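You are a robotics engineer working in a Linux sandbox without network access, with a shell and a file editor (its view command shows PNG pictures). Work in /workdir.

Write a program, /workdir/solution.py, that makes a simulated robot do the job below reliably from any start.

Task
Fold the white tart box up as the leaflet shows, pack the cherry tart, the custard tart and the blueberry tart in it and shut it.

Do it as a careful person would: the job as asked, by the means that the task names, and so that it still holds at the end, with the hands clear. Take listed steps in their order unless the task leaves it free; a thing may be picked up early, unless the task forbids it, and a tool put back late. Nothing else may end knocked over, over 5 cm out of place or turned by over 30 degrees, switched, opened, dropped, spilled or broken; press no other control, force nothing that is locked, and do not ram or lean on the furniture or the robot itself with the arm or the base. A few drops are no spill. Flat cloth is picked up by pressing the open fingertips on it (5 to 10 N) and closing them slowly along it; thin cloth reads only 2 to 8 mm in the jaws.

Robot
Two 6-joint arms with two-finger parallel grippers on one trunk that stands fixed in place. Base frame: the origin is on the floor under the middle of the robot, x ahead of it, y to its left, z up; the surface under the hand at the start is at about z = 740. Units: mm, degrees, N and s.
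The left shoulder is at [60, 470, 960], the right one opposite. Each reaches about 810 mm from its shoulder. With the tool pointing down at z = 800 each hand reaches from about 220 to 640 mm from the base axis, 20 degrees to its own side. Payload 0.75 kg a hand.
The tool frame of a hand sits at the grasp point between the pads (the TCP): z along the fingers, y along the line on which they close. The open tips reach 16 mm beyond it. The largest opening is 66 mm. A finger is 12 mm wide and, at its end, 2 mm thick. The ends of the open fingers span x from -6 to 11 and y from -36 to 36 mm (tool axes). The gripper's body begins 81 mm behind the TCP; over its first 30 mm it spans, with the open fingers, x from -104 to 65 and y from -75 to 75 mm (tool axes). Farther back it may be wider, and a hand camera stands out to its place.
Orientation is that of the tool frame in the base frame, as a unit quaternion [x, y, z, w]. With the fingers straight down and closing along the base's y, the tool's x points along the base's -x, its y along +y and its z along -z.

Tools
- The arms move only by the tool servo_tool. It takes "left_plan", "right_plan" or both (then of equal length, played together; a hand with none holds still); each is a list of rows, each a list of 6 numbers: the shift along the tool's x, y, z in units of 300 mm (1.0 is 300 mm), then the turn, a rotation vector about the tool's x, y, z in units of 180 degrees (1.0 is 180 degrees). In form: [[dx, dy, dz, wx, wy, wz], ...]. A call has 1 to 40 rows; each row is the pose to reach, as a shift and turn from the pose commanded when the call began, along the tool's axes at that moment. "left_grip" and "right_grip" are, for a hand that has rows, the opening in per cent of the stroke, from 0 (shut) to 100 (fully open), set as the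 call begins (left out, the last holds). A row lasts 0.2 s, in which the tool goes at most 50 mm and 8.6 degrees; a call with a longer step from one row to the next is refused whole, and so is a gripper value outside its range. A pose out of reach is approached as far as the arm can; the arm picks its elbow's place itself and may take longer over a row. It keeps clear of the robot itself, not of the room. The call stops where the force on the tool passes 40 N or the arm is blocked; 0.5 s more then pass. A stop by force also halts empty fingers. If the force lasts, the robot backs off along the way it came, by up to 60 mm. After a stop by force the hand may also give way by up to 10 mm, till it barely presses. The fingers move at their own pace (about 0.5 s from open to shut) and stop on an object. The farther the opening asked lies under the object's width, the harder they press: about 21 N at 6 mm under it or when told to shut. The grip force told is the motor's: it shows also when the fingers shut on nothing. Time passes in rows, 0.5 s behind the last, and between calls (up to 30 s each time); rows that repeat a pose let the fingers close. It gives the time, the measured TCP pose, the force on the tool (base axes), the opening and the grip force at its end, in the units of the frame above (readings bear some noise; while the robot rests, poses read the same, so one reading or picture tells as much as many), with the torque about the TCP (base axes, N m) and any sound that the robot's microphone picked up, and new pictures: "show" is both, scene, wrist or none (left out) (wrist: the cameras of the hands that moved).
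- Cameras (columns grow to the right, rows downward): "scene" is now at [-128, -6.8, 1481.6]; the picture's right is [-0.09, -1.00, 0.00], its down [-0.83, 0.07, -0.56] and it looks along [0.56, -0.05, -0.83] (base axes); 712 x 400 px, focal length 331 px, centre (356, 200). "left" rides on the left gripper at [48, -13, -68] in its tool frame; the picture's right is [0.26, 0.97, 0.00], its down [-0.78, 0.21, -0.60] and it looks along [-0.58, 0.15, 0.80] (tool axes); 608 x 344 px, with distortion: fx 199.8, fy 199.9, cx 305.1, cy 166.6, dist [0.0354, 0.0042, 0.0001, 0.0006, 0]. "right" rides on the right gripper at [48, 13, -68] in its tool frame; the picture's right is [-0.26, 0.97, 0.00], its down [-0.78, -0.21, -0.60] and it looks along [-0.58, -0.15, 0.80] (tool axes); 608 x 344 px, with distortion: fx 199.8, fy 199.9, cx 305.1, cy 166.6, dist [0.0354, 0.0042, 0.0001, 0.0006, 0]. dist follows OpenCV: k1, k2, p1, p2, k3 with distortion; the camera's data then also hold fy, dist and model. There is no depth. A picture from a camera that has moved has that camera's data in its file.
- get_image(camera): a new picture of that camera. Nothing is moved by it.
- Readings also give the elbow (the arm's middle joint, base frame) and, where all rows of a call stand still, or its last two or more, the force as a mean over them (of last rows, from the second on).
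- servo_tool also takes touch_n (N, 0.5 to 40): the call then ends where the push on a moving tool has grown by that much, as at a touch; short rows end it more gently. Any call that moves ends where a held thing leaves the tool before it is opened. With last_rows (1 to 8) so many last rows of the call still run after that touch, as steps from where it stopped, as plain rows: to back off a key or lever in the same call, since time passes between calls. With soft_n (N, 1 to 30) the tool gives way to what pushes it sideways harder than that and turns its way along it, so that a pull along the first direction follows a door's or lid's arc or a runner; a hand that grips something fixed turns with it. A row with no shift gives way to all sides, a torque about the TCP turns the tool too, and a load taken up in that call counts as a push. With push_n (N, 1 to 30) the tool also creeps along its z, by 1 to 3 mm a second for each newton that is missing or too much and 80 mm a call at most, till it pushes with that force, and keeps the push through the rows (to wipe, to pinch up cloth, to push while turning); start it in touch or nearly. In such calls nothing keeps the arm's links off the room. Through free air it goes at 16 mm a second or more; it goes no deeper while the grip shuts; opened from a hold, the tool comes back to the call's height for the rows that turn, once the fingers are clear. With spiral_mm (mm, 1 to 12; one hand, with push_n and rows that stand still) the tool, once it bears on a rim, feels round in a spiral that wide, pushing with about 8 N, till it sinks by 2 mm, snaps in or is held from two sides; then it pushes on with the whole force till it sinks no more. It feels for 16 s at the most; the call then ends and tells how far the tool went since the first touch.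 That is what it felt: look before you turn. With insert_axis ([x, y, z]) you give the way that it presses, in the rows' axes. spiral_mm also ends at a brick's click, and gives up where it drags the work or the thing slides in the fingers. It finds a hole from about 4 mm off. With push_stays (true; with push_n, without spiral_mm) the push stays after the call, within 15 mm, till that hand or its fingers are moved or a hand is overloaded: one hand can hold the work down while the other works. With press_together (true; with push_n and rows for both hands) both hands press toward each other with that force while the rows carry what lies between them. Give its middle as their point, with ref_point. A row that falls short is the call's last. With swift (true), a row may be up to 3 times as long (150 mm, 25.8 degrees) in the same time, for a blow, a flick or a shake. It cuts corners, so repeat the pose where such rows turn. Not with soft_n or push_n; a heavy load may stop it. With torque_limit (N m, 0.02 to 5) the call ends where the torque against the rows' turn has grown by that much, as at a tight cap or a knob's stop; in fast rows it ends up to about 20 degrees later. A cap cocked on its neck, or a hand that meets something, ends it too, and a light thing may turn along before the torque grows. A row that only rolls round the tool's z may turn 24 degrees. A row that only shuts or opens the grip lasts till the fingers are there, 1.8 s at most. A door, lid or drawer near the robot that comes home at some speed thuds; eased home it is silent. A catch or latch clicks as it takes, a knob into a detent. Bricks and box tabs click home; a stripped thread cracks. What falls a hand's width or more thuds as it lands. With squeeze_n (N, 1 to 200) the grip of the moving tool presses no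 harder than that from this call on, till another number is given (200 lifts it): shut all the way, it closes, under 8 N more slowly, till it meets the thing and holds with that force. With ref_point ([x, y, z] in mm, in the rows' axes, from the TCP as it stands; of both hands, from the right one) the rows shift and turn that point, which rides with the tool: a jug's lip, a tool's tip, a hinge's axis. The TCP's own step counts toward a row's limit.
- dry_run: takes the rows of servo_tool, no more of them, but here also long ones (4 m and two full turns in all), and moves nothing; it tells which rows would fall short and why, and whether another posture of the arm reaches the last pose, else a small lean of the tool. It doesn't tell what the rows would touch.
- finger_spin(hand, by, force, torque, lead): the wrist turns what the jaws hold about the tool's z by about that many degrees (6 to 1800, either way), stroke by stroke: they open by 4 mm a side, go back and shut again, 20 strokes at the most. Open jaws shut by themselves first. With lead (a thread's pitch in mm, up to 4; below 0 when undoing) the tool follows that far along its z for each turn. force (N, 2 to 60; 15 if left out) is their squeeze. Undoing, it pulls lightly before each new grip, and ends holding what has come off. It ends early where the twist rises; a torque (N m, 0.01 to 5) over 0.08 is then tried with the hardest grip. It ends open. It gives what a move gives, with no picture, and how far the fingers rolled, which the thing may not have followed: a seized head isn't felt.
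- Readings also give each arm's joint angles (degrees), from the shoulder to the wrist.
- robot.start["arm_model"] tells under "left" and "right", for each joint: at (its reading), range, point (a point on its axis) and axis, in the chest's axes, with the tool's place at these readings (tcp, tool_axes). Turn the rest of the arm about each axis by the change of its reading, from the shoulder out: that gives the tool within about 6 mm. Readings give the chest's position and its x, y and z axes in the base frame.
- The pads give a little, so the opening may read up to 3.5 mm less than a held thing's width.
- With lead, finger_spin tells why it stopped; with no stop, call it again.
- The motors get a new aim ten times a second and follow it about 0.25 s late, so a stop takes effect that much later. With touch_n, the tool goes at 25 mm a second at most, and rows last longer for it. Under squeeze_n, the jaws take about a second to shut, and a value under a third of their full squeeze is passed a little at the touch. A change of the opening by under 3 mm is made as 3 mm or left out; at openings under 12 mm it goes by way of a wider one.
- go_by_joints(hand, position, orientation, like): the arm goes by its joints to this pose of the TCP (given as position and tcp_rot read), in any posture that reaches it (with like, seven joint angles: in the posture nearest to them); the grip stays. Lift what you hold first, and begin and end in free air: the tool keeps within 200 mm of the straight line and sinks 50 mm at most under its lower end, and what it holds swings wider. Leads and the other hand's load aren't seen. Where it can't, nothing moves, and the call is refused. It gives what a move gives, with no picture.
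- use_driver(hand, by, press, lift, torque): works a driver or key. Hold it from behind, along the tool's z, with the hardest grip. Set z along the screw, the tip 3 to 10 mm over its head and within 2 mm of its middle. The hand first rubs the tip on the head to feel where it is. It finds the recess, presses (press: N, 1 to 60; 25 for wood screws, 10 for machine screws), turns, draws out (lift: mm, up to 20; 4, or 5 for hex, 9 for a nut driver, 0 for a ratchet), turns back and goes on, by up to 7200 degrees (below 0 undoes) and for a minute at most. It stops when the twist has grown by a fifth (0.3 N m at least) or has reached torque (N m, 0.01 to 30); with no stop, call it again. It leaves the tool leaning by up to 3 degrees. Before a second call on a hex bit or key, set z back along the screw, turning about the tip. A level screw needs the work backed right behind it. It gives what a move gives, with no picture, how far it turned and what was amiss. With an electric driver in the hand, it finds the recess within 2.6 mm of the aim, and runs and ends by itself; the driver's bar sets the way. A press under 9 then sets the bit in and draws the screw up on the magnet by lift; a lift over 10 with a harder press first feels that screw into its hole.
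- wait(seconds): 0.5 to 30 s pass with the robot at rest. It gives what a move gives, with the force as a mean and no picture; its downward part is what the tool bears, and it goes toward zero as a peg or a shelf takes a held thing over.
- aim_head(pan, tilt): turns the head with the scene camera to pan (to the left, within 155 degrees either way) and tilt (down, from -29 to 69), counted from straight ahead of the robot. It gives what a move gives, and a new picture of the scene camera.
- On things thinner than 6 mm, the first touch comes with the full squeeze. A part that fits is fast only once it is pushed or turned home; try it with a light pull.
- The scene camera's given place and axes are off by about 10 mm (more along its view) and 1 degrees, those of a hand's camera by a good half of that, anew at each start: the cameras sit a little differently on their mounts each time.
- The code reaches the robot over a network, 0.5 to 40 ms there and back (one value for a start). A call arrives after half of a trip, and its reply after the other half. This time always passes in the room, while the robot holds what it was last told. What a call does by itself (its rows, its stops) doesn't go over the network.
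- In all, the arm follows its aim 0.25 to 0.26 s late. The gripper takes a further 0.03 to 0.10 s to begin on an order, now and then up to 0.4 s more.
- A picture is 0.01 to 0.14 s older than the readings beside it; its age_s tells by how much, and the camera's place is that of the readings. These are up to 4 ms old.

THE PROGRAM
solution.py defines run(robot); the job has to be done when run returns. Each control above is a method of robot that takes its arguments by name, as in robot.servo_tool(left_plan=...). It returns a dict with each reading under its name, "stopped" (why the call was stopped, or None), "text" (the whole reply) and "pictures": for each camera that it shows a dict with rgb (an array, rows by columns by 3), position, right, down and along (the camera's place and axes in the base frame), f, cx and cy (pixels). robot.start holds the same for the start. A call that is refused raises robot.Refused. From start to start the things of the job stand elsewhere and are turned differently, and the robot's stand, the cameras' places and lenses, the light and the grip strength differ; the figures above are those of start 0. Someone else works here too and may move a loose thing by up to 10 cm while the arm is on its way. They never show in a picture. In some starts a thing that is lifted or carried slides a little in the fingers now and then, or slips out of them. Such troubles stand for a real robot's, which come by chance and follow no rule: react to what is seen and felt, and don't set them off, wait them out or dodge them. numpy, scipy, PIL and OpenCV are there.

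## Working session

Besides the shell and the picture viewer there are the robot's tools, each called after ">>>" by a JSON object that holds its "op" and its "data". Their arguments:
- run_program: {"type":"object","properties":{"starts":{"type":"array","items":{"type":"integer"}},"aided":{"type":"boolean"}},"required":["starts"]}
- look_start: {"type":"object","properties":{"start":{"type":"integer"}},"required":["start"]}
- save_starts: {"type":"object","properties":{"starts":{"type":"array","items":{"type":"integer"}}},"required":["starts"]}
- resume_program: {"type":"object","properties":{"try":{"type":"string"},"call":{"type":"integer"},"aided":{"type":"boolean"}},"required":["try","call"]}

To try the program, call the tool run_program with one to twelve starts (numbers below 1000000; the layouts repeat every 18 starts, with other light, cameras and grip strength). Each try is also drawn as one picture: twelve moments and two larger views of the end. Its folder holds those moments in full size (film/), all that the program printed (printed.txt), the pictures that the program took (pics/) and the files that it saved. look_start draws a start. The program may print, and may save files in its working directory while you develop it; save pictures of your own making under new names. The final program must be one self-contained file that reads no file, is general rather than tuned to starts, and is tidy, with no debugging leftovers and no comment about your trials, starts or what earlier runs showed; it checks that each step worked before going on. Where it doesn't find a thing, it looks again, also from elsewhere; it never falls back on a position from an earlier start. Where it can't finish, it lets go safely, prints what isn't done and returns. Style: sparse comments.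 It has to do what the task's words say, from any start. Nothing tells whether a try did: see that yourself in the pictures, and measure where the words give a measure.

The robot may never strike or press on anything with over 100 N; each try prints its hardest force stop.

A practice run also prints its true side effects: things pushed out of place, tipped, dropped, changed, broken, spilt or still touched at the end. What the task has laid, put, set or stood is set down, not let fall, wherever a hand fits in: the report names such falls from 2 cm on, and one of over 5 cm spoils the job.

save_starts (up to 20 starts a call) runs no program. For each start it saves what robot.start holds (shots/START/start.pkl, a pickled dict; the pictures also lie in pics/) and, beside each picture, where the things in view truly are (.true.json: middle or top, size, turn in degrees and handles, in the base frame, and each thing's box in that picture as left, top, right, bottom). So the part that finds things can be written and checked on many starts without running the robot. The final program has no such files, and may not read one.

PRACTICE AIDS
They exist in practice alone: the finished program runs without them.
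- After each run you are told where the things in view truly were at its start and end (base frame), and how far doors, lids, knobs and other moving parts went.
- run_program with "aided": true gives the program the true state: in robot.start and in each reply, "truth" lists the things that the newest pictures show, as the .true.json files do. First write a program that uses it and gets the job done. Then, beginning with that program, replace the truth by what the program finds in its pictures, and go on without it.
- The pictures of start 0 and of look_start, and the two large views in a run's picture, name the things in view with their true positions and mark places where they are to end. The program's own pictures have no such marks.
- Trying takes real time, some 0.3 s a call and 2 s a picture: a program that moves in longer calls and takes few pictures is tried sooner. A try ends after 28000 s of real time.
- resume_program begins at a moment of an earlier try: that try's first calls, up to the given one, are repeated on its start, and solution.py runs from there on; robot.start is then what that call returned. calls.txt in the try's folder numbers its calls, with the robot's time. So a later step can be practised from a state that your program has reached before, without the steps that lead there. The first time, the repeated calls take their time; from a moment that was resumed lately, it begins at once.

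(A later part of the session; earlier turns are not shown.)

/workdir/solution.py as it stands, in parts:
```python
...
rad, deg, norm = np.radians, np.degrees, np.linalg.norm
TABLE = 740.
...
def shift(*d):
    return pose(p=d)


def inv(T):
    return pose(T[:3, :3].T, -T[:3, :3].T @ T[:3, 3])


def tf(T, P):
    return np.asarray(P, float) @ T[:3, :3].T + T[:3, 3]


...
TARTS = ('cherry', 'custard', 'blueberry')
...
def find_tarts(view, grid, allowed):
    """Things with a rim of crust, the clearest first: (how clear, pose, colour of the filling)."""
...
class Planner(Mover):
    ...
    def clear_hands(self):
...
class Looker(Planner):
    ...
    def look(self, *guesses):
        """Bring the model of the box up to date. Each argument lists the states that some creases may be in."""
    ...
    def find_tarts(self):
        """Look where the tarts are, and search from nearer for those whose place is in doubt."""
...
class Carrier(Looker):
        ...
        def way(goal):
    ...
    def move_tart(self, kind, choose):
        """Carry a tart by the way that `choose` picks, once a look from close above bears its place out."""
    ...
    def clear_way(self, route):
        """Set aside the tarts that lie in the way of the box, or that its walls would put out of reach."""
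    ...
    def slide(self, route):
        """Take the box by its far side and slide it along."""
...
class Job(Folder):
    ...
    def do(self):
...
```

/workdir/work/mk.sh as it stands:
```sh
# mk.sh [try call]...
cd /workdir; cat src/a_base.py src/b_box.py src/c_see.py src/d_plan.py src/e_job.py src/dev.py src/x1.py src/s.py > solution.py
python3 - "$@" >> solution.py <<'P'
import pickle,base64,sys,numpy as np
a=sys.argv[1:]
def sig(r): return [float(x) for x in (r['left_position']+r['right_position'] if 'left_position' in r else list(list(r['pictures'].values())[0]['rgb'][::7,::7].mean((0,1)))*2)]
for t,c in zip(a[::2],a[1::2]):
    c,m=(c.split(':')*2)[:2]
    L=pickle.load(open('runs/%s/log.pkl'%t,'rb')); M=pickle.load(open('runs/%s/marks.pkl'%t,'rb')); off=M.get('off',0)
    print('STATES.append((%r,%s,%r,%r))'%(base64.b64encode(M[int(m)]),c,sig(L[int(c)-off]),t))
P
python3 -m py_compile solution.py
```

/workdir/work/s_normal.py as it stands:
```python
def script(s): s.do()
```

```bash
cd /workdir && cp src/s.py work/s_normal.py && cat > src/s.py <<'EOF'
def script(s):
    inner=s.raise_inner
    def provoke():
        s.raise_inner=inner
        try:
            s.find_tarts(); s.look(); home=s.box.base
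            kind=min(TARTS,key=lambda k:norm(s.tarts[k]-tf(home,[0,110,0])[:2]))
            x=max((-50,-25,15,40),key=lambda x:min(70,min(norm(tf(home,[x,110,0])[:2]-c) for k,c in s.tarts.items() if k!=kind))+s.robot.start['left_position'][1]*x%7)
            goal=tf(home,[x,84+26,0])[:2]
            route=[home@shift(0,-d,0) for d in np.linspace(0,42,17)]
            s.clear_way(route); s.slide(route); s.clear_hands(); s.look()
            s.move_tart(kind,lambda way:way(goal)); s.find_tarts(); s.look()
            gap=tf(inv(s.box.base),[*s.tarts[kind],TABLE])[1]-84
            s.slide([s.box.base@shift(0,d,0) for d in np.linspace(0,gap-22,17)]); s.clear_hands(); s.look()
            print('PROVOKED',kind,tf(inv(s.box.base),[*s.tarts[kind],TABLE]))
        except Failed as e: print('provoke failed',e); s.clear_hands(); s.look()
        inner()
    s.raise_inner=provoke
    s.do()
EOF
bash work/mk.sh && cp work/s_normal.py src/s.py && tail -3 solution.py
```

```text
        inner()
    s.raise_inner=provoke
    s.do()
```

>>> {"op": "run_program", "data": {"starts": [95,79,74,76,82,87], "aided": true}}

```text
start 95: the program ran to its end; ended at 1650 s after 1026 calls; force stops 1, the hardest at 40 N; side effects: none; picture: runs/083_start95/film.png
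truly, at the start (base frame, mm): white tart box middle [316.0, 259.0, 741.0], turned 33.0 degrees; cherry tart middle [455.0, -103.0, 751.0], turned -141.0 degrees; white tart box inside top [315.0, 260.0, 743.0], turned 33.0 degrees; custard tart middle [569.0, 186.0, 751.0], turned -167.0 degrees; blueberry tart middle [546.0, 27.0, 751.0], turned 23.0 degrees; white tart box right side middle [408.0, 319.0, 741.0], turned to -0.0 degrees (shut 90.0, open 0.0); white tart box back wall middle [252.0, 356.0, 741.0], turned to -0.0 degrees (shut 90.0, open 0.0); white tart box right back ear middle [345.0, 416.0, 741.0], turned to 0.0 degrees (shut 90.0, open 0.0); white tart box front wall middle [379.0, 162.0, 741.0], turned to -0.0 degrees (shut 90.0, open 0.0); white tart box left side middle [223.0, 198.0, 741.0], turned to -0.0 degrees (shut 90.0, open 0.0); white tart box right front ear middle [471.0, 223.0, 741.0], turned to -0.0 degrees (shut 90.0, open 0.0); white tart box wall top middle [395.0, 137.0, 741.0], turned to -0.0 degrees (shut 90.0, open 0.0); white tart box left front ear middle [286.0, 102.0, 741.0], turned to -0.0 degrees (shut 90.0, open 0.0); white tart box lid middle [192.0, 448.0, 741.0], turned to 0.0 degrees (shut 90.0, open 0.0); white tart box inner wall middle [412.0, 112.0, 741.0], turned to -0.0 degrees (shut 90.0, open 0.0); white tart box right lid wing middle [273.0, 506.0, 741.0], turned to 0.0 degrees (shut 90.0, open 0.0)
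truly, at the end (base frame, mm): white tart box middle [427.0, -17.0, 741.0], turned 14.0 degrees; leaflet middle [604.0, 429.0, 873.0], turned -46.0 degrees; white tart box wall top middle [447.0, -100.0, 795.0], turned to 81.1 degrees (shut 90.0, open 0.0); white tart box front wall middle [448.0, -103.0, 768.0], turned to 89.5 degrees (shut 90.0, open 0.0); white tart box inner wall middle [446.0, -96.0, 769.0], turned to 98.0 degrees (shut 90.0, open 0.0); white tart box back wall middle [405.0, 71.0, 768.0], turned to 87.7 degrees (shut 90.0, open 0.0)
truly, parts that move: white tart box right side turns from 90 (shut) to 0 (open) degrees: -0 at the start, -0 to 144.4 on the way, 89.7 at the end; white tart box back wall turns from 90 (shut) to 0 (open) degrees: -0 at the start, -0.7 to 90.5 on the way, 87.7 at the end; white tart box right back ear turns from 90 (shut) to 0 (open) degrees: 0 at the start, -22.4 to 150 on the way, 90 at the end; white tart box front wall turns from 90 (shut) to 0 (open) degrees: -0 at the start, -0.1 to 91.2 on the way, 89.5 at the end; white tart box left side turns from 90 (shut) to 0 (open) degrees: -0 at the start, -0 to 156.6 on the way, 89.7 at the end; white tart box right front ear turns from 90 (shut) to 0 (open) degrees: -0 at the start, -22.5 to 148.2 on the way, 89.6 at the end; white tart box wall top turns from 90 (shut) to 0 (open) degrees: -0 at the start, -0 to 97.7 on the way, 81.1 at the end; white tart box left front ear turns from 90 (shut) to 0 (open) degrees: -0 at the start, -64.6 to 150 on the way, 89.6 at the end
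0 -82) err [10.3  1.8  0.4] sh0.65
# 588 (392 -29 -82) fbe=87 err [8.5 1.8 0.1] sh0.79
== 589 fold the near back ear t1049
# 604 (393 -28 -82) nbe=86 err [ 7.3  0.3 -0.1] sh0.65
== 611 fold the far wing t1140
  NOTE 628 stopped in row 5 (left hand): the held thing left the tool
# 641 (388 -28 -83) fw=21 err [7.8 1.1 0.3] sh0.63
# 670 (388 -28 -83) fw=91 err [7.7 1.1 0. ] sh0.72
== 671 fold the near wing t1267
  tarts off 674 {'cu': array([6., 0.]), 'ch': array([10.,  2.]), 'bl': array([9., 2.])}
  slide 674 to (435 -15 -82)
# 717 (425 -14 -82) nw=1 err [7.2 0.8 0.4] sh0.87
# 743 (425 -14 -82) nw=29 err [7.5 0.5 0.1] sh0.56
# 768 (423 -15 -83) nw=91 err [7.4 1.1 0.4] sh0.69 SAW nw=96/91
== 769 fold the flap t1456
# 794 (423 -14 -82) fla=9 err [7.  1.1 0.1] sh0.78
# 819 (424 -14 -82) fla=41 err [7.8 0.6 0.3] sh0.83
# 841 (424 -14 -82) fla=62 err [7.9 0.7 0.2] sh0.80
== 844 raise the back wall t1586
  tarts off 845 {'cu': array([6., 0.]), 'ch': array([10.,  2.]), 'bl': array([9., 2.])}
  slide 845 to (435 -15 -76)
# 864 (426 -16 -76) err [7.1 1.2 0. ] sh0.82
# 886 (426 -15 -76) bac=17 err [7.6 1.1 0.4] sh0.78
# 900 (426 -15 -76) bac=38 err [ 7.   2.7 -0. ] sh0.74
== 907 pack t1749
  tarts off 908 {'cu': array([6., 0.]), 'ch': array([10.,  2.]), 'bl': array([9., 2.])}
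  carry 911 cherry right [ 556. -246.] -> [399.  19.] slants [16, 16]
# 930 (426 -15 -76) err [ 7.2  0.6 -0.2] sh0.83
  tarts off 931 {'cu': array([6., 0.]), 'bl': array([9., 2.]), 'ch': array([ 6., -0.])}
  carry 934 custard left [579. 186.] -> [415. -51.] slants [24, 24]
  tarts off 955 {'bl': array([9., 2.]), 'ch': array([ 6., -0.]), 'cu': array([ 8., -3.])}
  carry 958 blueberry left [543. 125.] -> [461.  -8.] slants [16, 16]
# 975 (426 -15 -76) err [ 7.5  0.5 -0.1] sh0.84 SAW nw=94/90
  tarts off 976 {'ch': array([ 6., -0.]), 'cu': array([ 8., -3.]), 'bl': array([12.,  1.])}
== 976 shut the lid t1877
# 988 (426 -15 -76) err [ 6.9  0.8 -0.1] sh0.60 SAW nw=95/90
# 996 (427 -16 -76) lid=58 fla=62 err [ 6.7  0.8 -0.4] sh0.72 SAW nw=95/90
    999 tipped d(-1 -7 0.5) fla=62 nw=90 fw=91 l F[-1.  1.  1.] m[-1.  5.  0.] w54/0 r F[ 1. -0.  0.] m[-0.  1. -1.] w40/0
    1011 tucked d(-0 -7 0.5) nw=90 fw=91 l F[-0.  1. -0.] m[1. 1. 1.] w54/0 r F[-1.  1.  0.] m[-3.  1.  2.] w56/0
# 1012 (427 -16 -76) lid=85 fla=92 err [ 7.4  0.5 -0.3] sh0.57 SAW nw=95/90
# 1026 (427 -17 -76) bac=88 lid=85 fla=85 nw=90 fw=91 err [ 7.1  0.3 -0.6] sh0.86 SAW bac=84/88
The box is folded, packed and shut.
calls 1026 real 2022

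start 79: the program ran to its end; ended at 1797 s after 1086 calls; force stops 0; side effects: none; picture: runs/083_start79/film.png
truly, at the start (base frame, mm): white tart box middle [409.0, 273.0, 741.0], turned 44.0 degrees; cherry tart middle [339.0, -10.0, 751.0], turned -8.0 degrees; white tart box inside top [408.0, 275.0, 743.0], turned 44.0 degrees; custard tart middle [513.0, -42.0, 751.0], turned 33.0 degrees; blueberry tart middle [605.0, 80.0, 751.0], turned 79.0 degrees; leaflet middle [591.0, 480.0, 873.0], turned -38.0 degrees; white tart box right side middle [488.0, 351.0, 741.0], turned to -0.0 degrees (shut 90.0, open 0.0); white tart box right back ear middle [408.0, 433.0, 741.0], turned to 0.0 degrees (shut 90.0, open 0.0); white tart box left front ear middle [411.0, 114.0, 741.0], turned to -0.0 degrees (shut 90.0, open 0.0); white tart box back wall middle [328.0, 356.0, 741.0], turned to -0.0 degrees (shut 90.0, open 0.0); white tart box right front ear middle [569.0, 269.0, 741.0], turned to -0.0 degrees (shut 90.0, open 0.0); white tart box right lid wing middle [320.0, 508.0, 741.0], turned to 0.0 degrees (shut 90.0, open 0.0); white tart box left side middle [330.0, 196.0, 741.0], turned to -0.0 degrees (shut 90.0, open 0.0); white tart box front wall middle [491.0, 191.0, 741.0], turned to -0.0 degrees (shut 90.0, open 0.0); white tart box lid middle [251.0, 435.0, 741.0], turned to 0.0 degrees (shut 90.0, open 0.0); white tart box wall top middle [511.0, 169.0, 741.0], turned to -0.0 degrees (shut 90.0, open 0.0)
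truly, at the end (base frame, mm): white tart box middle [432.0, -17.0, 741.0], turned 13.0 degrees; leaflet middle [591.0, 480.0, 873.0], turned -38.0 degrees; white tart box wall top middle [452.0, -101.0, 795.0], turned to 80.7 degrees (shut 90.0, open 0.0); white tart box front wall middle [452.0, -104.0, 768.0], turned to 89.5 degrees (shut 90.0, open 0.0); white tart box inner wall middle [451.0, -97.0, 769.0], turned to 98.5 degrees (shut 90.0, open 0.0); white tart box back wall middle [412.0, 70.0, 768.0], turned to 88.3 degrees (shut 90.0, open 0.0)
truly, parts that move: white tart box right side turns from 90 (shut) to 0 (open) degrees: -0 at the start, -0 to 157.3 on the way, 91 at the end; white tart box right back ear turns from 90 (shut) to 0 (open) degrees: 0 at the start, -66.7 to 149.9 on the way, 90 at the end; white tart box left front ear turns from 90 (shut) to 0 (open) degrees: -0 at the start, -66.2 to 150.4 on the way, 89.6 at the end; white tart box back wall turns from 90 (shut) to 0 (open) degrees: -0 at the start, -0.7 to 90.5 on the way, 88.3 at the end; white tart box right front ear turns from 90 (shut) to 0 (open) degrees: -0 at the start, -66.8 to 149.7 on the way, 89.6 at the end; white tart box right lid wing turns from 90 (shut) to 0 (open) degrees: 0 at the start, 0 to 155.4 on the way, 91.5 at the end; white tart box left side turns from 90 (shut) to 0 (open) degrees: -0 at the start, -0 to 157.1 on the way, 89.6 at the end; white tart box front wall turns from 90 (shut) to 0 (open) degrees: -0 at the start, -0.1 to 90.6 on the way, 89.5 at the end
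1) fw=27 err [0.9 1.8 0. ] sh0.65
# 737 (387 -24 -81) fw=92 err [0.7 1.6 0. ] sh0.59
== 738 fold the near wing t1410
  tarts off 741 {'cu': array([4., 4.]), 'ch': array([4., 3.]), 'bl': array([2., 1.])}
  slide 741 to (435 -15 -82)
# 781 (430 -15 -83) nw=16 err [ 0.7  1.7 -0.1] sh0.89
# 807 (429 -15 -83) nw=47 err [0.7 1.6 0. ] sh0.84
# 829 (428 -15 -83) nw=93 err [0.9 0.8 0.1] sh0.76 SAW nw=98/93
== 830 fold the flap t1585
# 833 (428 -15 -83) err [1.  0.7 0.1] sh0.91 SAW nw=97/93
# 854 (429 -14 -82) fla=36 err [1.3 0.8 0. ] sh0.89
# 878 (429 -14 -82) fla=62 err [1.1 1.3 0.2] sh0.92
== 881 raise the back wall t1667
# 891 (429 -14 -82) err [0.8 1.8 0.1] sh0.69 SAW nw=97/93
# 902 (430 -14 -82) bac=16 err [0.7 1.4 0. ] sh0.78 SAW nw=97/90
  tarts off 910 {'cu': array([4., 4.]), 'ch': array([4., 3.]), 'bl': array([2., 1.])}
  slide 910 to (435 -15 -76)
# 913 (429 -15 -83) err [0.7 1.2 0.1] sh0.81 SAW nw=96/90
# 924 (432 -15 -77) err [0.8 1.3 0.2] sh0.78 SAW nw=96/90
# 937 (432 -15 -77) err [1.2 2.8 0.5] sh0.68 SAW nw=98/90
# 947 (433 -15 -77) bac=19 err [ 0.3  1.5 -0.1] sh0.73 SAW nw=97/90
# 951 (433 -15 -77) err [0.6 1.4 0.1] sh0.64 SAW nw=95/90
# 961 (433 -15 -77) bac=38 err [-0.4  2.5 -0. ] sh0.79 SAW nw=95/90
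== 968 pack t1887
  tarts off 969 {'cu': array([4., 4.]), 'ch': array([4., 3.]), 'bl': array([2., 1.])}
  carry 972 cherry right [ 542. -257.] -> [398.  18.] slants [16, 16]
# 989 (433 -15 -77) err [ 0.5  1.1 -0.1] sh0.86 SAW nw=95/90
  tarts off 990 {'cu': array([4., 4.]), 'bl': array([2., 1.]), 'ch': array([1., 1.])}
  carry 993 custard right [ 586. -192.] -> [415. -51.] slants [8, 8]
# 1014 (433 -15 -77) err [ 0.6  1.1 -0.2] sh0.85 SAW nw=95/90
  carry 1018 blueberry left [574. 165.] -> [461.  -8.] slants [24, 24]
# 1037 (433 -15 -77) err [ 0.7  1.1 -0.2] sh0.85 SAW nw=96/90
== 1038 shut the lid t2020
# 1041 (433 -15 -77) err [1. 1. 0.] sh0.76 SAW nw=96/90
# 1047 (433 -15 -77) err [ 1.1  0.6 -0.1] sh0.68 SAW nw=96/90
# 1055 (433 -15 -76) lid=58 fla=62 err [ 1.6  1.9 -0.3] sh0.64 SAW nw=96/90
    1058 tipped d(2 -2 0.3) fla=62 nw=90 fw=92 l F[-1.  1.  0.] m[-1.  4.  1.] w54/0 r F[ 1. -1.  0.] m[ 0. -1. -1.] w40/0
    1071 tucked d(2 -2 0.1) nw=90 fw=92 l F[ 1. -0.  1.] m[-0.  1.  2.] w54/0 r F[-0. -0.  1.] m[-3. -0.  1.] w56/0
# 1072 (433 -16 -77) lid=84 fla=93 err [1.2 1.8 0. ] sh0.50 SAW nw=96/90
# 1086 (432 -17 -77) bac=88 lid=84 fla=86 nw=90 fw=92 err [ 1.4  1.  -0.3] sh0.85 SAW bac=84/88
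The box is folded, packed and shut.
calls 1086 real 2159

start 74: the program ran to its end; ended at 1470 s after 903 calls; force stops 0; side effects: none; picture: runs/083_start74/film.png
truly, at the start (base frame, mm): white tart box middle [395.0, 27.0, 741.0], turned 18.0 degrees; cherry tart middle [568.0, -279.0, 751.0], turned 30.0 degrees; white tart box inside top [394.0, 29.0, 743.0], turned 18.0 degrees; custard tart middle [444.0, -247.0, 751.0], turned 32.0 degrees; blueberry tart middle [316.0, -269.0, 751.0], turned 1.0 degrees; white tart box back wall middle [358.0, 137.0, 741.0], turned to -0.0 degrees (shut 90.0, open 0.0); white tart box left side middle [290.0, -8.0, 741.0], turned to -0.0 degrees (shut 90.0, open 0.0); white tart box left back ear middle [254.0, 101.0, 741.0], turned to 0.0 degrees (shut 90.0, open 0.0); white tart box right side middle [500.0, 62.0, 741.0], turned to -0.0 degrees (shut 90.0, open 0.0); white tart box right back ear middle [463.0, 171.0, 741.0], turned to 0.0 degrees (shut 90.0, open 0.0); white tart box front wall middle [431.0, -83.0, 741.0], turned to -0.0 degrees (shut 90.0, open 0.0); white tart box lid middle [323.0, 242.0, 741.0], turned to 0.0 degrees (shut 90.0, open 0.0); white tart box left front ear middle [326.0, -117.0, 741.0], turned to -0.0 degrees (shut 90.0, open 0.0); white tart box left lid wing middle [227.0, 213.0, 741.0], turned to 0.0 degrees (shut 90.0, open 0.0); white tart box wall top middle [441.0, -111.0, 741.0], turned to -0.0 degrees (shut 90.0, open 0.0); white tart box inner wall middle [450.0, -139.0, 741.0], turned to -0.0 degrees (shut 90.0, open 0.0)
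truly, at the end (base frame, mm): white tart box middle [434.0, -17.0, 741.0], turned 7.0 degrees; white tart box wall top middle [445.0, -102.0, 795.0], turned to 80.1 degrees (shut 90.0, open 0.0); white tart box front wall middle [445.0, -106.0, 768.0], turned to 89.6 degrees (shut 90.0, open 0.0); white tart box inner wall middle [444.0, -99.0, 770.0], turned to 99.0 degrees (shut 90.0, open 0.0); white tart box back wall middle [422.0, 72.0, 768.0], turned to 88.6 degrees (shut 90.0, open 0.0)
truly, parts that move: white tart box back wall turns from 90 (shut) to 0 (open) degrees: -0 at the start, -1 to 90.5 on the way, 88.6 at the end; white tart box left side turns from 90 (shut) to 0 (open) degrees: -0 at the start, -0 to 156.9 on the way, 89.6 at the end; white tart box left back ear turns from 90 (shut) to 0 (open) degrees: 0 at the start, -65.3 to 149.5 on the way, 90 at the end; white tart box right side turns from 90 (shut) to 0 (open) degrees: -0 at the start, -0 to 158.1 on the way, 91.1 at the end; white tart box right back ear turns from 90 (shut) to 0 (open) degrees: 0 at the start, -69.3 to 150.1 on the way, 90.1 at the end; white tart box front wall turns from 90 (shut) to 0 (open) degrees: -0 at the start, -0 to 90.6 on the way, 89.6 at the end; white tart box lid turns from 90 (shut) to 0 (open) degrees: 0 at the start, -1.3 to 93.7 on the way, 93.7 at the end; white tart box left front ear turns from 90 (shut) to 0 (open) degrees: -0 at the start, -65.3 to 150 on the way, 89.6 at the end
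-0.1 -0.1] sh0.78 SAW fbe=81/87
# 507 (393 -24 -82) nbe=87 err [-1.9  0.1  0.1] sh0.76 SAW nbe=76/87
== 514 fold the far wing t961
# 517 (393 -24 -81) err [-1.4  0.6  0.1] sh0.71 SAW nbe=77/87 SAW fbe=83/87
# 537 (392 -24 -81) fw=8 err [-0.8  0.1  0.1] sh0.68 SAW nbe=78/87
# 541 (392 -24 -81) err [-1.   0.5  0.1] sh0.71 SAW nbe=79/87
# 563 (389 -23 -81) fw=43 err [-0.8 -0.4  0.1] sh0.68 SAW nbe=80/86
# 567 (389 -23 -81) err [-1.   0.3  0.1] sh0.73 SAW nbe=82/86
# 588 (389 -23 -82) fw=94 err [-0.9 -0.1 -0. ] sh0.66
== 589 fold the near wing t1117
  slide 592 to (435 -15 -82)
  NOTE 626 stopped in row 4 (left hand): the held thing left the tool
# 639 (435 -12 -82) nw=19 err [-2.1 -0.3 -0.1] sh0.91
# 668 (434 -13 -83) nw=48 err [-1.7 -0.4  0. ] sh0.90
# 692 (432 -12 -83) nw=92 err [-2.  -0.9 -0.1] sh0.76 SAW nw=98/92
== 693 fold the flap t1310
# 696 (432 -12 -83) err [-1.5 -0.5  0. ] sh0.92 SAW nw=97/92
# 719 (434 -15 -83) fla=31 err [-0.6 -0.6  0.1] sh0.90 SAW fla=27/31 SAW nw=97/92
# 723 (434 -15 -83) err [-1.5 -0.7  0. ] sh0.90 SAW nw=96/92
# 741 (434 -15 -82) fla=62 err [-1.9 -0.  -0. ] sh0.88
== 744 raise the back wall t1395
# 747 (434 -15 -83) err [-1.8 -0.2  0.2] sh0.88 SAW nw=96/92
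# 756 (434 -15 -83) err [-1.6 -0.2  0. ] sh0.70 SAW nw=98/92
# 767 (434 -15 -82) bac=17 err [-0.8 -0.9  0.2] sh0.67 SAW nw=97/90
# 771 (434 -15 -82) err [-2.1  0.6  0. ] sh0.71 SAW nw=95/90
# 782 (434 -15 -82) bac=38 err [-2.2  0.  -0.3] sh0.70
== 789 pack t1521
  carry 793 cherry right [ 570. -278.] -> [401.  20.] slants [24, 24]
  tarts off 812 {'cu': array([0., 0.]), 'bl': array([2., 0.]), 'ch': array([-3.,  5.])}
  carry 815 custard right [ 368. -322.] -> [409. -51.] slants [8, 8]
  tarts off 832 {'bl': array([2., 0.]), 'ch': array([-3.,  5.]), 'cu': array([-0.,  1.])}
  carry 835 blueberry right [ 307. -282.] -> [459. -13.] slants [8, 8]
  tarts off 854 {'ch': array([-3.,  5.]), 'cu': array([-0.,  1.]), 'bl': array([1., 0.])}
== 854 shut the lid t1644
# 874 (433 -16 -83) lid=54 fla=62 err [-1.1  0.3  0.2] sh0.60
    877 tipped d(0 1 -0.2) bac=90 lid=54 nw=90 fw=94 l F[-1.  1.  1.] m[-2.  5.  2.] w54/0 r F[-0.  1. -1.] m[-0.  0. -2.] w40/0
    888 tucked d(1 1 -0.2) lid=83 fla=94 nw=90 fw=94 l F[0. 0. 1.] m[1. 1. 3.] w54/0 r F[ 0. -1.  0.] m[-3. -1.  2.] w56/0
# 889 (434 -17 -83) lid=83 fla=94 err [-2.3  0.5  0.1] sh0.57
# 903 (433 -17 -83) bac=89 lid=83 fla=86 nw=90 fw=94 err [-1.9 -1.2 -0.3] sh0.92 SAW bac=84/89
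The box is folded, packed and shut.
calls 903 real 1795

start 76: the program ran to its end; ended at 1451 s after 882 calls; force stops 0; side effects: none; picture: runs/083_start76/film.png
truly, at the start (base frame, mm): white tart box middle [437.0, 5.0, 741.0], turned -9.0 degrees; cherry tart middle [396.0, -294.0, 751.0], turned 25.0 degrees; white tart box inside top [437.0, 6.0, 743.0], turned -9.0 degrees; custard tart middle [588.0, -271.0, 751.0], turned 115.0 degrees; blueberry tart middle [295.0, -316.0, 751.0], turned 10.0 degrees; white tart box left side middle [327.0, 21.0, 741.0], turned to -0.0 degrees (shut 90.0, open 0.0); white tart box left front ear middle [310.0, -92.0, 741.0], turned to -0.0 degrees (shut 90.0, open 0.0); white tart box front wall middle [419.0, -110.0, 741.0], turned to -0.0 degrees (shut 90.0, open 0.0); white tart box left back ear middle [345.0, 135.0, 741.0], turned to 0.0 degrees (shut 90.0, open 0.0); white tart box wall top middle [415.0, -139.0, 741.0], turned to -0.0 degrees (shut 90.0, open 0.0); white tart box back wall middle [454.0, 119.0, 741.0], turned to -0.0 degrees (shut 90.0, open 0.0); white tart box inner wall middle [410.0, -168.0, 741.0], turned to -0.0 degrees (shut 90.0, open 0.0); white tart box right side middle [546.0, -12.0, 741.0], turned to -0.0 degrees (shut 90.0, open 0.0); white tart box right front ear middle [529.0, -126.0, 741.0], turned to -0.0 degrees (shut 90.0, open 0.0); white tart box right back ear middle [563.0, 102.0, 741.0], turned to 0.0 degrees (shut 90.0, open 0.0); white tart box left lid wing middle [372.0, 247.0, 741.0], turned to 0.0 degrees (shut 90.0, open 0.0)
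truly, at the end (base frame, mm): white tart box middle [428.0, -13.0, 741.0], turned 7.0 degrees; white tart box wall top middle [438.0, -99.0, 795.0], turned to 81.1 degrees (shut 90.0, open 0.0); white tart box front wall middle [438.0, -102.0, 768.0], turned to 89.5 degrees (shut 90.0, open 0.0); white tart box inner wall middle [437.0, -95.0, 769.0], turned to 98.0 degrees (shut 90.0, open 0.0); white tart box back wall middle [418.0, 76.0, 768.0], turned to 87.7 degrees (shut 90.0, open 0.0)
truly, parts that move: white tart box left side turns from 90 (shut) to 0 (open) degrees: -0 at the start, -0 to 157.6 on the way, 90 at the end; white tart box left front ear turns from 90 (shut) to 0 (open) degrees: -0 at the start, -67.5 to 150 on the way, 89.6 at the end; white tart box front wall turns from 90 (shut) to 0 (open) degrees: -0 at the start, -0.1 to 90.9 on the way, 89.5 at the end; white tart box left back ear turns from 90 (shut) to 0 (open) degrees: 0 at the start, -67.5 to 150.1 on the way, 90 at the end; white tart box wall top turns from 90 (shut) to 0 (open) degrees: -0 at the start, -0.1 to 97.7 on the way, 81.1 at the end; white tart box back wall turns from 90 (shut) to 0 (open) degrees: -0 at the start, -0.3 to 90.5 on the way, 87.7 at the end; white tart box inner wall turns from 90 (shut) to 0 (open) degrees: -0 at the start, -0.2 to 110 on the way, 98 at the end; white tart box right side turns from 90 (shut) to 0 (open) degrees: -0 at the start, -0 to 157.4 on the way, 89.8 at the end
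) err [ 1.2 -0.9 -0.3] sh0.75 SAW fbe=81/87
# 538 (393 -26 -82) nbe=87 err [ 0.4 -1.5 -0.2] sh0.75 SAW nbe=76/87
== 545 fold the far wing t1031
# 548 (393 -26 -82) err [ 1.5 -0.7  0.1] sh0.67 SAW nbe=76/87 SAW fbe=82/87
  NOTE 561 stopped in row 2 (left hand): the held thing left the tool
# 571 (389 -26 -81) fw=25 err [ 1.6 -1.3 -0. ] sh0.63 SAW nbe=77/87
# 575 (389 -26 -81) err [ 1.6 -0.3 -0. ] sh0.66 SAW nbe=78/87
  NOTE 588 stopped in row 1 (left hand): the held thing left the tool
# 601 (387 -25 -81) fw=90 err [ 1.7 -2.1 -0.4] sh0.69 SAW nbe=78/87
== 602 fold the near wing t1153
  slide 605 to (435 -15 -82)
# 608 (387 -25 -81) err [ 1.4 -2.1 -0.3] sh0.81 SAW nbe=79/87
# 643 (430 -11 -82) nw=37 err [ 1.7 -1.3 -0.3] sh0.91
# 665 (428 -10 -83) nw=93 err [ 1.1 -2.  -0.2] sh0.76 SAW nw=101/93
== 666 fold the flap t1280
# 669 (428 -10 -83) err [ 1.8 -2.1 -0.2] sh0.91 SAW nw=100/93
# 693 (428 -9 -82) fla=36 err [ 2.4 -2.3 -0.2] sh0.89 SAW nw=99/93
# 697 (428 -9 -82) err [ 2.  -2.2 -0.3] sh0.89 SAW nw=99/93
# 717 (428 -9 -82) fla=62 err [ 1.9 -1.9 -0.4] sh0.89 SAW nw=99/93
== 720 raise the back wall t1370
# 723 (428 -9 -82) err [ 1.  -2.8 -0.3] sh0.90 SAW nw=99/93
# 731 (428 -9 -82) err [ 1.4 -1.5 -0.4] sh0.73 SAW nw=99/93
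# 743 (429 -9 -83) bac=17 err [ 1.1 -1.5 -0. ] sh0.77 SAW nw=99/90
# 747 (429 -8 -83) err [ 1.2 -1.2  0. ] sh0.68 SAW nw=98/90
# 758 (429 -8 -83) bac=38 err [ 0.2 -0.6 -0.3] sh0.83 SAW nw=97/90
== 765 pack t1494
  carry 769 cherry right [ 356. -295.] -> [399.  26.] slants [24, 24]
# 789 (429 -9 -83) err [-0.2 -2.  -0.4] sh0.92 SAW nw=97/90
  carry 793 custard right [ 562. -362.] -> [407. -46.] slants [8, 8]
# 813 (429 -9 -83) err [ 0.1 -2.2 -0.4] sh0.91 SAW nw=97/90
  carry 817 blueberry right [ 295. -316.] -> [457.  -8.] slants [16, 16]
# 834 (429 -9 -83) err [ 0.2 -2.8 -0.4] sh0.91 SAW nw=97/90
== 835 shut the lid t1616
# 838 (429 -9 -83) err [ 1.1 -2.8 -0.3] sh0.85 SAW nw=97/90
# 846 (429 -9 -83) err [ 0.8 -2.7 -0.4] sh0.68 SAW nw=97/90
# 854 (429 -9 -83) lid=56 fla=62 err [ 0.7 -1.2 -0.1] sh0.67 SAW nw=97/90
    857 tipped d(-1 -1 0.1) nw=90 fw=89 l F[1. 3. 1.] m[-2.  7.  2.] w54/0 r F[ 0. -2. -1.] m[0. 1. 1.] w40/0
    867 tucked d(-0 1 0.6) nw=90 fw=89 l F[-0.  0. -0.] m[-0.  2.  2.] w54/0 r F[ 0. -2. -0.] m[-3. -2.  0.] w56/0
# 868 (430 -10 -83) lid=85 fla=93 err [ 0.6 -1.3 -0.4] sh0.62 SAW nw=97/90
# 882 (428 -13 -84) bac=88 lid=85 fla=85 nw=90 fw=89 err [ 0.3 -2.2 -0.6] sh0.92
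The box is folded, packed and shut.
calls 882 real 1753

start 82: the program ran to its end; ended at 1551 s after 946 calls; force stops 2, the hardest at 40 N; side effects: none; picture: runs/083_start82/film.png
truly, at the start (base frame, mm): white tart box middle [427.0, 34.0, 741.0], turned 1.0 degrees; cherry tart middle [333.0, -248.0, 751.0], turned -47.0 degrees; white tart box inside top [427.0, 36.0, 743.0], turned 1.0 degrees; custard tart middle [454.0, -297.0, 751.0], turned -66.0 degrees; blueberry tart middle [640.0, -253.0, 751.0], turned 46.0 degrees; white tart box left side middle [316.0, 32.0, 741.0], turned to -0.0 degrees (shut 90.0, open 0.0); white tart box left back ear middle [315.0, 148.0, 741.0], turned to 0.0 degrees (shut 90.0, open 0.0); white tart box back wall middle [426.0, 150.0, 741.0], turned to -0.0 degrees (shut 90.0, open 0.0); white tart box left front ear middle [318.0, -83.0, 741.0], turned to -0.0 degrees (shut 90.0, open 0.0); white tart box front wall middle [429.0, -82.0, 741.0], turned to -0.0 degrees (shut 90.0, open 0.0); white tart box wall top middle [429.0, -112.0, 741.0], turned to -0.0 degrees (shut 90.0, open 0.0); white tart box right side middle [538.0, 36.0, 741.0], turned to -0.0 degrees (shut 90.0, open 0.0); white tart box inner wall middle [430.0, -141.0, 741.0], turned to -0.0 degrees (shut 90.0, open 0.0); white tart box right back ear middle [536.0, 151.0, 741.0], turned to 0.0 degrees (shut 90.0, open 0.0); white tart box left lid wing middle [324.0, 262.0, 741.0], turned to 0.0 degrees (shut 90.0, open 0.0); white tart box lid middle [424.0, 260.0, 741.0], turned to 0.0 degrees (shut 90.0, open 0.0)
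truly, at the end (base frame, mm): white tart box middle [437.0, -21.0, 741.0], turned 9.0 degrees; white tart box wall top middle [450.0, -106.0, 795.0], turned to 82.0 degrees (shut 90.0, open 0.0); white tart box front wall middle [450.0, -109.0, 768.0], turned to 89.5 degrees (shut 90.0, open 0.0); white tart box inner wall middle [449.0, -102.0, 769.0], turned to 97.1 degrees (shut 90.0, open 0.0); white tart box back wall middle [423.0, 68.0, 768.0], turned to 87.8 degrees (shut 90.0, open 0.0)
truly, parts that move: white tart box left side turns from 90 (shut) to 0 (open) degrees: -0 at the start, -0 to 157.2 on the way, 90.1 at the end; white tart box left back ear turns from 90 (shut) to 0 (open) degrees: 0 at the start, -66.4 to 149.5 on the way, 90 at the end; white tart box back wall turns from 90 (shut) to 0 (open) degrees: -0 at the start, -0.6 to 90.5 on the way, 87.8 at the end; white tart box left front ear turns from 90 (shut) to 0 (open) degrees: -0 at the start, -66.5 to 149.1 on the way, 89.6 at the end; white tart box front wall turns from 90 (shut) to 0 (open) degrees: -0 at the start, -0.1 to 90.5 on the way, 89.5 at the end; white tart box wall top turns from 90 (shut) to 0 (open) degrees: -0 at the start, -0 to 97.3 on the way, 82 at the end; white tart box right side turns from 90 (shut) to 0 (open) degrees: -0 at the start, -0 to 158.8 on the way, 90 at the end; white tart box inner wall turns from 90 (shut) to 0 (open) degrees: -0 at the start, -0.1 to 99.6 on the way, 97.1 at the end

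  carry 370 cherry right [ 332. -248.] -> [ 305. -270.] slants [8, 8]
  slide 386 to (395 -30 -82)
# 418 (400 -34 -81) ffe=87 err [-2.7  0.9 -0.4] sh0.91
== 419 fold the near front ear t712
# 431 (400 -34 -81) nfe=86 err [-2.7  0.9 -0.4] sh0.88
== 437 lock the front wall t776
  carry 440 custard right [ 453. -296.] -> [ 515. -280.] slants [8, 8]
  NOTE 491 stopped in row 5 (right hand): the held thing left the tool
  NOTE 503 stopped in row 2 (right hand): the held thing left the tool
  NOTE 505 heard: click, click
# 512 (399 -32 -81) fro=90 top=82 inn=98 ns=90 nfe=90 fs=90 ffe=90 err [-2.7  0.5 -0.2] sh0.86
== 518 fold the far back ear t932
# 528 (397 -30 -81) err [-2.3  1.8 -0.3] sh0.70
# 539 (398 -29 -81) fbe=88 err [-2.9  1.2 -0.3] sh0.86
== 540 fold the near back ear t998
# 553 (398 -29 -81) nbe=87 err [-3.3  1.2 -0.5] sh0.69
== 560 fold the far wing t1078
# 585 (396 -30 -81) fw=0 err [-2.8  2.  -0.5] sh0.75
# 611 (396 -29 -81) fw=11 err [-3.   1.7 -0.4] sh0.75
# 637 (392 -30 -79) fw=42 err [-2.8  1.9 -0.3] sh0.72
# 663 (392 -29 -79) fw=94 err [-2.6  1.  -0.3] sh0.69
== 664 fold the near wing t1278
  slide 667 to (435 -15 -82)
# 707 (436 -15 -81) nw=36 err [-3.3  1.  -0.5] sh0.90
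# 732 (434 -14 -82) nw=93 err [-2.7  0.3 -0.3] sh0.77 SAW nw=98/93
== 733 fold the flap t1403
# 736 (434 -14 -82) err [-2.5  0.4 -0.4] sh0.92 SAW nw=97/93
  NOTE 752 stopped in row 2 (left hand): the held thing left the tool
# 762 (436 -20 -81) fla=31 err [-3.1  0.9 -0.3] sh0.93 SAW nw=97/93
# 787 (436 -19 -81) fla=63 err [-3.1  0.9 -0.3] sh0.90
== 790 raise the back wall t1494
# 801 (436 -19 -81) err [-3.2  0.8 -0.5] sh0.71 SAW nw=97/93
# 813 (436 -19 -81) bac=17 err [-2.9  0.7 -0.5] sh0.73 SAW nw=95/90
# 827 (437 -19 -81) bac=38 err [-4.3  1.2 -0.8] sh0.68
== 834 pack t1619
  carry 838 cherry right [ 304. -272.] -> [401.  16.] slants [16, 16]
  carry 859 custard right [ 514. -280.] -> [412. -54.] slants [8, 8]
  carry 880 blueberry right [ 638. -252.] -> [461. -15.] slants [16, 16]
== 901 shut the lid t1728
# 918 (437 -20 -81) lid=58 fla=63 err [-2.7  0.9 -0.2] sh0.60
    921 tipped d(2 2 0.1) fw=94 l F[-1. -1.  1.] m[-3.  4. -0.] w54/0 r F[ 1.  0. -0.] m[-1.  2.  1.] w40/0
    931 tucked d(2 2 0.1) fw=94 l F[0. 0. 0.] m[-1.  1.  1.] w54/0 r F[ 1. -2. -0.] m[-2. -1.  3.] w56/0
# 932 (437 -21 -81) lid=84 fla=92 err [-4.1  0.8 -0.1] sh0.58
# 946 (436 -21 -81) bac=88 lid=84 fla=85 nw=90 fw=94 err [-3.4  0.1 -0.7] sh0.91
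The box is folded, packed and shut.
calls 946 real 1855

start 87: the program ran to its end; ended at 1589 s after 969 calls; force stops 0; side effects: none; picture: runs/083_start87/film.png
truly, at the start (base frame, mm): white tart box middle [419.0, 229.0, 741.0], turned 44.0 degrees; cherry tart middle [678.0, -130.0, 751.0], turned -157.0 degrees; white tart box inside top [418.0, 230.0, 743.0], turned 44.0 degrees; custard tart middle [539.0, -129.0, 751.0], turned -22.0 degrees; blueberry tart middle [334.0, -10.0, 751.0], turned -121.0 degrees; white tart box back wall middle [339.0, 313.0, 741.0], turned to -0.0 degrees (shut 90.0, open 0.0); white tart box left side middle [339.0, 153.0, 741.0], turned to -0.0 degrees (shut 90.0, open 0.0); white tart box left back ear middle [259.0, 236.0, 741.0], turned to 0.0 degrees (shut 90.0, open 0.0); white tart box right side middle [499.0, 305.0, 741.0], turned to -0.0 degrees (shut 90.0, open 0.0); white tart box right back ear middle [419.0, 389.0, 741.0], turned to 0.0 degrees (shut 90.0, open 0.0); white tart box front wall middle [499.0, 145.0, 741.0], turned to -0.0 degrees (shut 90.0, open 0.0); white tart box lid middle [263.0, 393.0, 741.0], turned to 0.0 degrees (shut 90.0, open 0.0); leaflet middle [577.0, 420.0, 873.0], turned -49.0 degrees; white tart box left lid wing middle [188.0, 326.0, 741.0], turned to 0.0 degrees (shut 90.0, open 0.0); white tart box left front ear middle [418.0, 70.0, 741.0], turned to -0.0 degrees (shut 90.0, open 0.0); white tart box wall top middle [519.0, 124.0, 741.0], turned to -0.0 degrees (shut 90.0, open 0.0)
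truly, at the end (base frame, mm): leaflet middle [577.0, 420.0, 873.0], turned -49.0 degrees; white tart box wall top middle [453.0, -113.0, 795.0], turned to 80.2 degrees (shut 90.0, open 0.0); white tart box front wall middle [454.0, -117.0, 768.0], turned to 89.6 degrees (shut 90.0, open 0.0); white tart box inner wall middle [452.0, -110.0, 770.0], turned to 98.9 degrees (shut 90.0, open 0.0); white tart box left side middle [351.0, -50.0, 768.0], turned to 90.4 degrees (shut 90.0, open 0.0); white tart box back wall middle [411.0, 57.0, 768.0], turned to 88.6 degrees (shut 90.0, open 0.0)
truly, parts that move: white tart box back wall turns from 90 (shut) to 0 (open) degrees: -0 at the start, -0.9 to 90.5 on the way, 88.6 at the end; white tart box left side turns from 90 (shut) to 0 (open) degrees: -0 at the start, -0 to 158.9 on the way, 90.4 at the end; white tart box left back ear turns from 90 (shut) to 0 (open) degrees: 0 at the start, -71.8 to 148.7 on the way, 90 at the end; white tart box right side turns from 90 (shut) to 0 (open) degrees: -0 at the start, -0 to 157.5 on the way, 89.6 at the end; white tart box right back ear turns from 90 (shut) to 0 (open) degrees: 0 at the start, -67.2 to 150.3 on the way, 90.1 at the end; white tart box front wall turns from 90 (shut) to 0 (open) degrees: -0 at the start, -0.1 to 90.7 on the way, 89.6 at the end; white tart box lid turns from 90 (shut) to 0 (open) degrees: 0 at the start, -1.3 to 93.6 on the way, 93.6 at the end; white tart box left lid wing turns from 90 (shut) to 0 (open) degrees: 0 at the start, 0 to 158.4 on the way, 91.4 at the end
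0.5] sh0.62
# 652 (390 -21 -81) fw=45 err [ 4.9 -3.6 -0.4] sh0.65
# 677 (389 -21 -81) fw=93 err [ 5.1 -3.1 -0.3] sh0.60
== 678 fold the near wing t1260
  tarts off 681 {'ch': array([ 5., -3.]), 'cu': array([ 2., -5.]), 'bl': array([ 2., -6.])}
  slide 681 to (435 -15 -82)
  NOTE 715 stopped in row 2 (left hand): the held thing left the tool
# 725 (433 -12 -82) nw=35 err [ 4.7 -3.5 -0.5] sh0.87
# 749 (432 -12 -82) nw=94 err [ 4.8 -4.4 -0.5] sh0.70 SAW nw=98/94
== 750 fold the flap t1388
# 774 (435 -15 -82) fla=31 err [ 4.9 -4.3 -0.4] sh0.85
# 799 (435 -15 -82) fla=62 err [ 5.  -4.3 -0.3] sh0.85
== 802 raise the back wall t1473
  tarts off 803 {'ch': array([ 5., -3.]), 'cu': array([ 2., -5.]), 'bl': array([ 2., -6.])}
  slide 803 to (435 -30 -76)
# 826 (433 -27 -75) err [ 5.  -3.5 -0.4] sh0.64 SAW nw=99/94
# 837 (434 -27 -76) bac=17 err [ 4.4 -2.5  0.1] sh0.58 SAW nw=98/91
# 841 (434 -27 -76) err [ 3.9 -2.6 -0.3] sh0.69 SAW nw=97/91
# 851 (434 -27 -76) bac=38 err [ 3.1 -2.3  0.1] sh0.67 SAW nw=96/91
== 858 pack t1622
  tarts off 859 {'ch': array([ 5., -3.]), 'cu': array([ 2., -5.]), 'bl': array([ 2., -6.])}
  carry 862 cherry right [ 590. -192.] -> [403.   1.] slants [8, 8]
# 882 (433 -28 -76) err [ 4.  -4.2  0.1] sh0.78 SAW nw=96/91
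  tarts off 883 {'cu': array([ 2., -5.]), 'bl': array([ 2., -6.]), 'ch': array([ 3., -3.])}
  carry 886 custard right [ 556. -247.] -> [420. -69.] slants [8, 8]
# 904 (433 -28 -76) err [ 4.2 -4.6 -0.1] sh0.78 SAW nw=96/91
  tarts off 905 {'bl': array([ 2., -6.]), 'ch': array([ 3., -3.]), 'cu': array([ 2., -5.])}
  carry 908 blueberry right [ 618. -260.] -> [465. -26.] slants [8, 8]
# 923 (433 -28 -76) err [ 4.3 -4.6 -0.1] sh0.77 SAW fla=66/62 SAW nw=96/91
  tarts off 924 {'ch': array([ 3., -3.]), 'cu': array([ 2., -5.]), 'bl': array([ 5., -4.])}
== 924 shut the lid t1747
# 927 (433 -28 -76) err [ 3.9 -4.3 -0.1] sh0.73 SAW fla=66/62
# 933 (433 -28 -76) err [ 5.5 -4.4 -0.2] sh0.63 SAW nw=96/91
# 941 (433 -29 -76) lid=57 fla=62 err [ 3.4 -3.7 -0.7] sh0.67 SAW nw=96/91
    944 tipped d(-4 -2 0.6) nw=91 fw=92 l F[-1.  1.  1.] m[-3.  4.  2.] w54/0 r F[ 1. -1.  0.] m[-1.  0.  1.] w40/0
    954 tucked d(-5 -2 1.1) lid=83 fla=94 nw=91 fw=92 l F[-0. -0.  0.] m[-1.  1.  2.] w54/0 r F[-1.  1.  0.] m[-1.  1.  1.] w56/0
# 955 (434 -28 -76) lid=83 fla=94 err [ 4.2 -3.3 -0.7] sh0.55 SAW nw=96/91
# 969 (433 -30 -76) bac=89 lid=83 fla=86 nw=91 fw=92 err [ 4.9 -4.9 -0.8] sh0.80 SAW bac=82/89
The box is folded, packed and shut.
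calls 969 real 1873
```

```bash
cd /workdir; for k in 95 79 74 76 82 87; do echo "--- $k"; awk '/PROVOKED|provoke failed/{n=1} n&&n<=14&&!/^#|tarts off/{print; n++}' runs/083_start$k/printed.txt | cut -c1-150 | head -9; grep -E "stopped|slipped|missed" runs/083_start$k/printed.txt | grep -v "left the tool" | cut -c1-140; done; cat src/s.py
```

```text
--- 95
PROVOKED blueberry [-53.3 106.5   0. ]
== 394 raise the inner wall t618
  carry 397 blueberry left [534.  81.] -> [545. 125.] slants [8, 8]
== 446 fold the far front ear t696
  slide 447 to (395 -30 -82)
== 481 fold the near front ear t778
== 501 lock the front wall t839
  NOTE 526 stopped in row 5 (right hand): the held thing left the tool
  NOTE 536 stopped in row 5 (right hand): the held thing left the tool
  NOTE 106 stopped in row 2 (left hand): the force on the tool passed its limit at 40 N 
fold the far side: the left hand was stopped (stopped in row 2 (left hand): the force on the tool passed its limit at 40 N (the readings are
--- 79
PROVOKED blueberry [-24.7 106.    0. ]
== 432 raise the inner wall t690
  carry 435 blueberry left [532.  85.] -> [575. 165.] slants [8, 8]
== 486 fold the far front ear t778
  slide 487 to (395 -30 -82)
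== 523 fold the near front ear t863
== 541 lock the front wall t920
  NOTE 567 stopped in row 4 (right hand): the held thing left the tool
  NOTE 577 stopped in row 5 (right hand): the held thing left the tool
--- 74
provoke failed a hand finds no room for its work
== 291 raise the inner wall t448
== 319 fold the far front ear t501
  carry 323 custard right [ 445. -246.] -> [ 370. -320.] slants [8, 8]
  slide 339 to (395 -30 -82)
  carry 357 blueberry right [ 318. -269.] -> [ 310. -280.] slants [8, 8]
== 394 fold the near front ear t631
== 413 lock the front wall t698
  NOTE 453 stopped in row 5 (right hand): the held thing left the tool
--- 76
provoke failed the fingers have missed the custard tart
== 308 raise the inner wall t488
  slide 309 to (435 -15 -82)
  NOTE 347 stopped in row 2 (right hand): the held thing left the tool
== 363 fold the far front ear t570
  slide 364 to (395 -30 -82)
== 401 fold the near front ear t661
== 419 lock the front wall t723
  carry 422 cherry right [ 396. -295.] -> [ 355. -295.] slants [8, 8]
provoke failed the fingers have missed the custard tart
--- 82
provoke failed a hand finds no room for its work
== 339 raise the inner wall t554
== 366 fold the far front ear t600
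  carry 370 cherry right [ 332. -248.] -> [ 305. -270.] slants [8, 8]
  slide 386 to (395 -30 -82)
== 419 fold the near front ear t712
== 437 lock the front wall t776
  carry 440 custard right [ 453. -296.] -> [ 515. -280.] slants [8, 8]
  NOTE 491 stopped in row 5 (right hand): the held thing left the tool
  NOTE 121 stopped (left hand): the force on the tool passed its limit at 40 N 
  NOTE 148 stopped in row 4 (left hand): the force on the tool passed its limit at 40 N 
fold the far side: the left hand was stopped (stopped in row 4 (left hand): the force on the tool passed its limit at 40 N (the readings are
--- 87
provoke failed a hand finds no room for its work
== 411 raise the inner wall t625
== 440 fold the far front ear t670
  slide 441 to (395 -30 -82)
== 477 fold the near front ear t756
== 495 lock the front wall t812
  NOTE 519 stopped in row 4 (right hand): the held thing left the tool
  NOTE 537 stopped in row 5 (right hand): the held thing left the tool
  NOTE 545 heard: click, click
def script(s): s.do()
```

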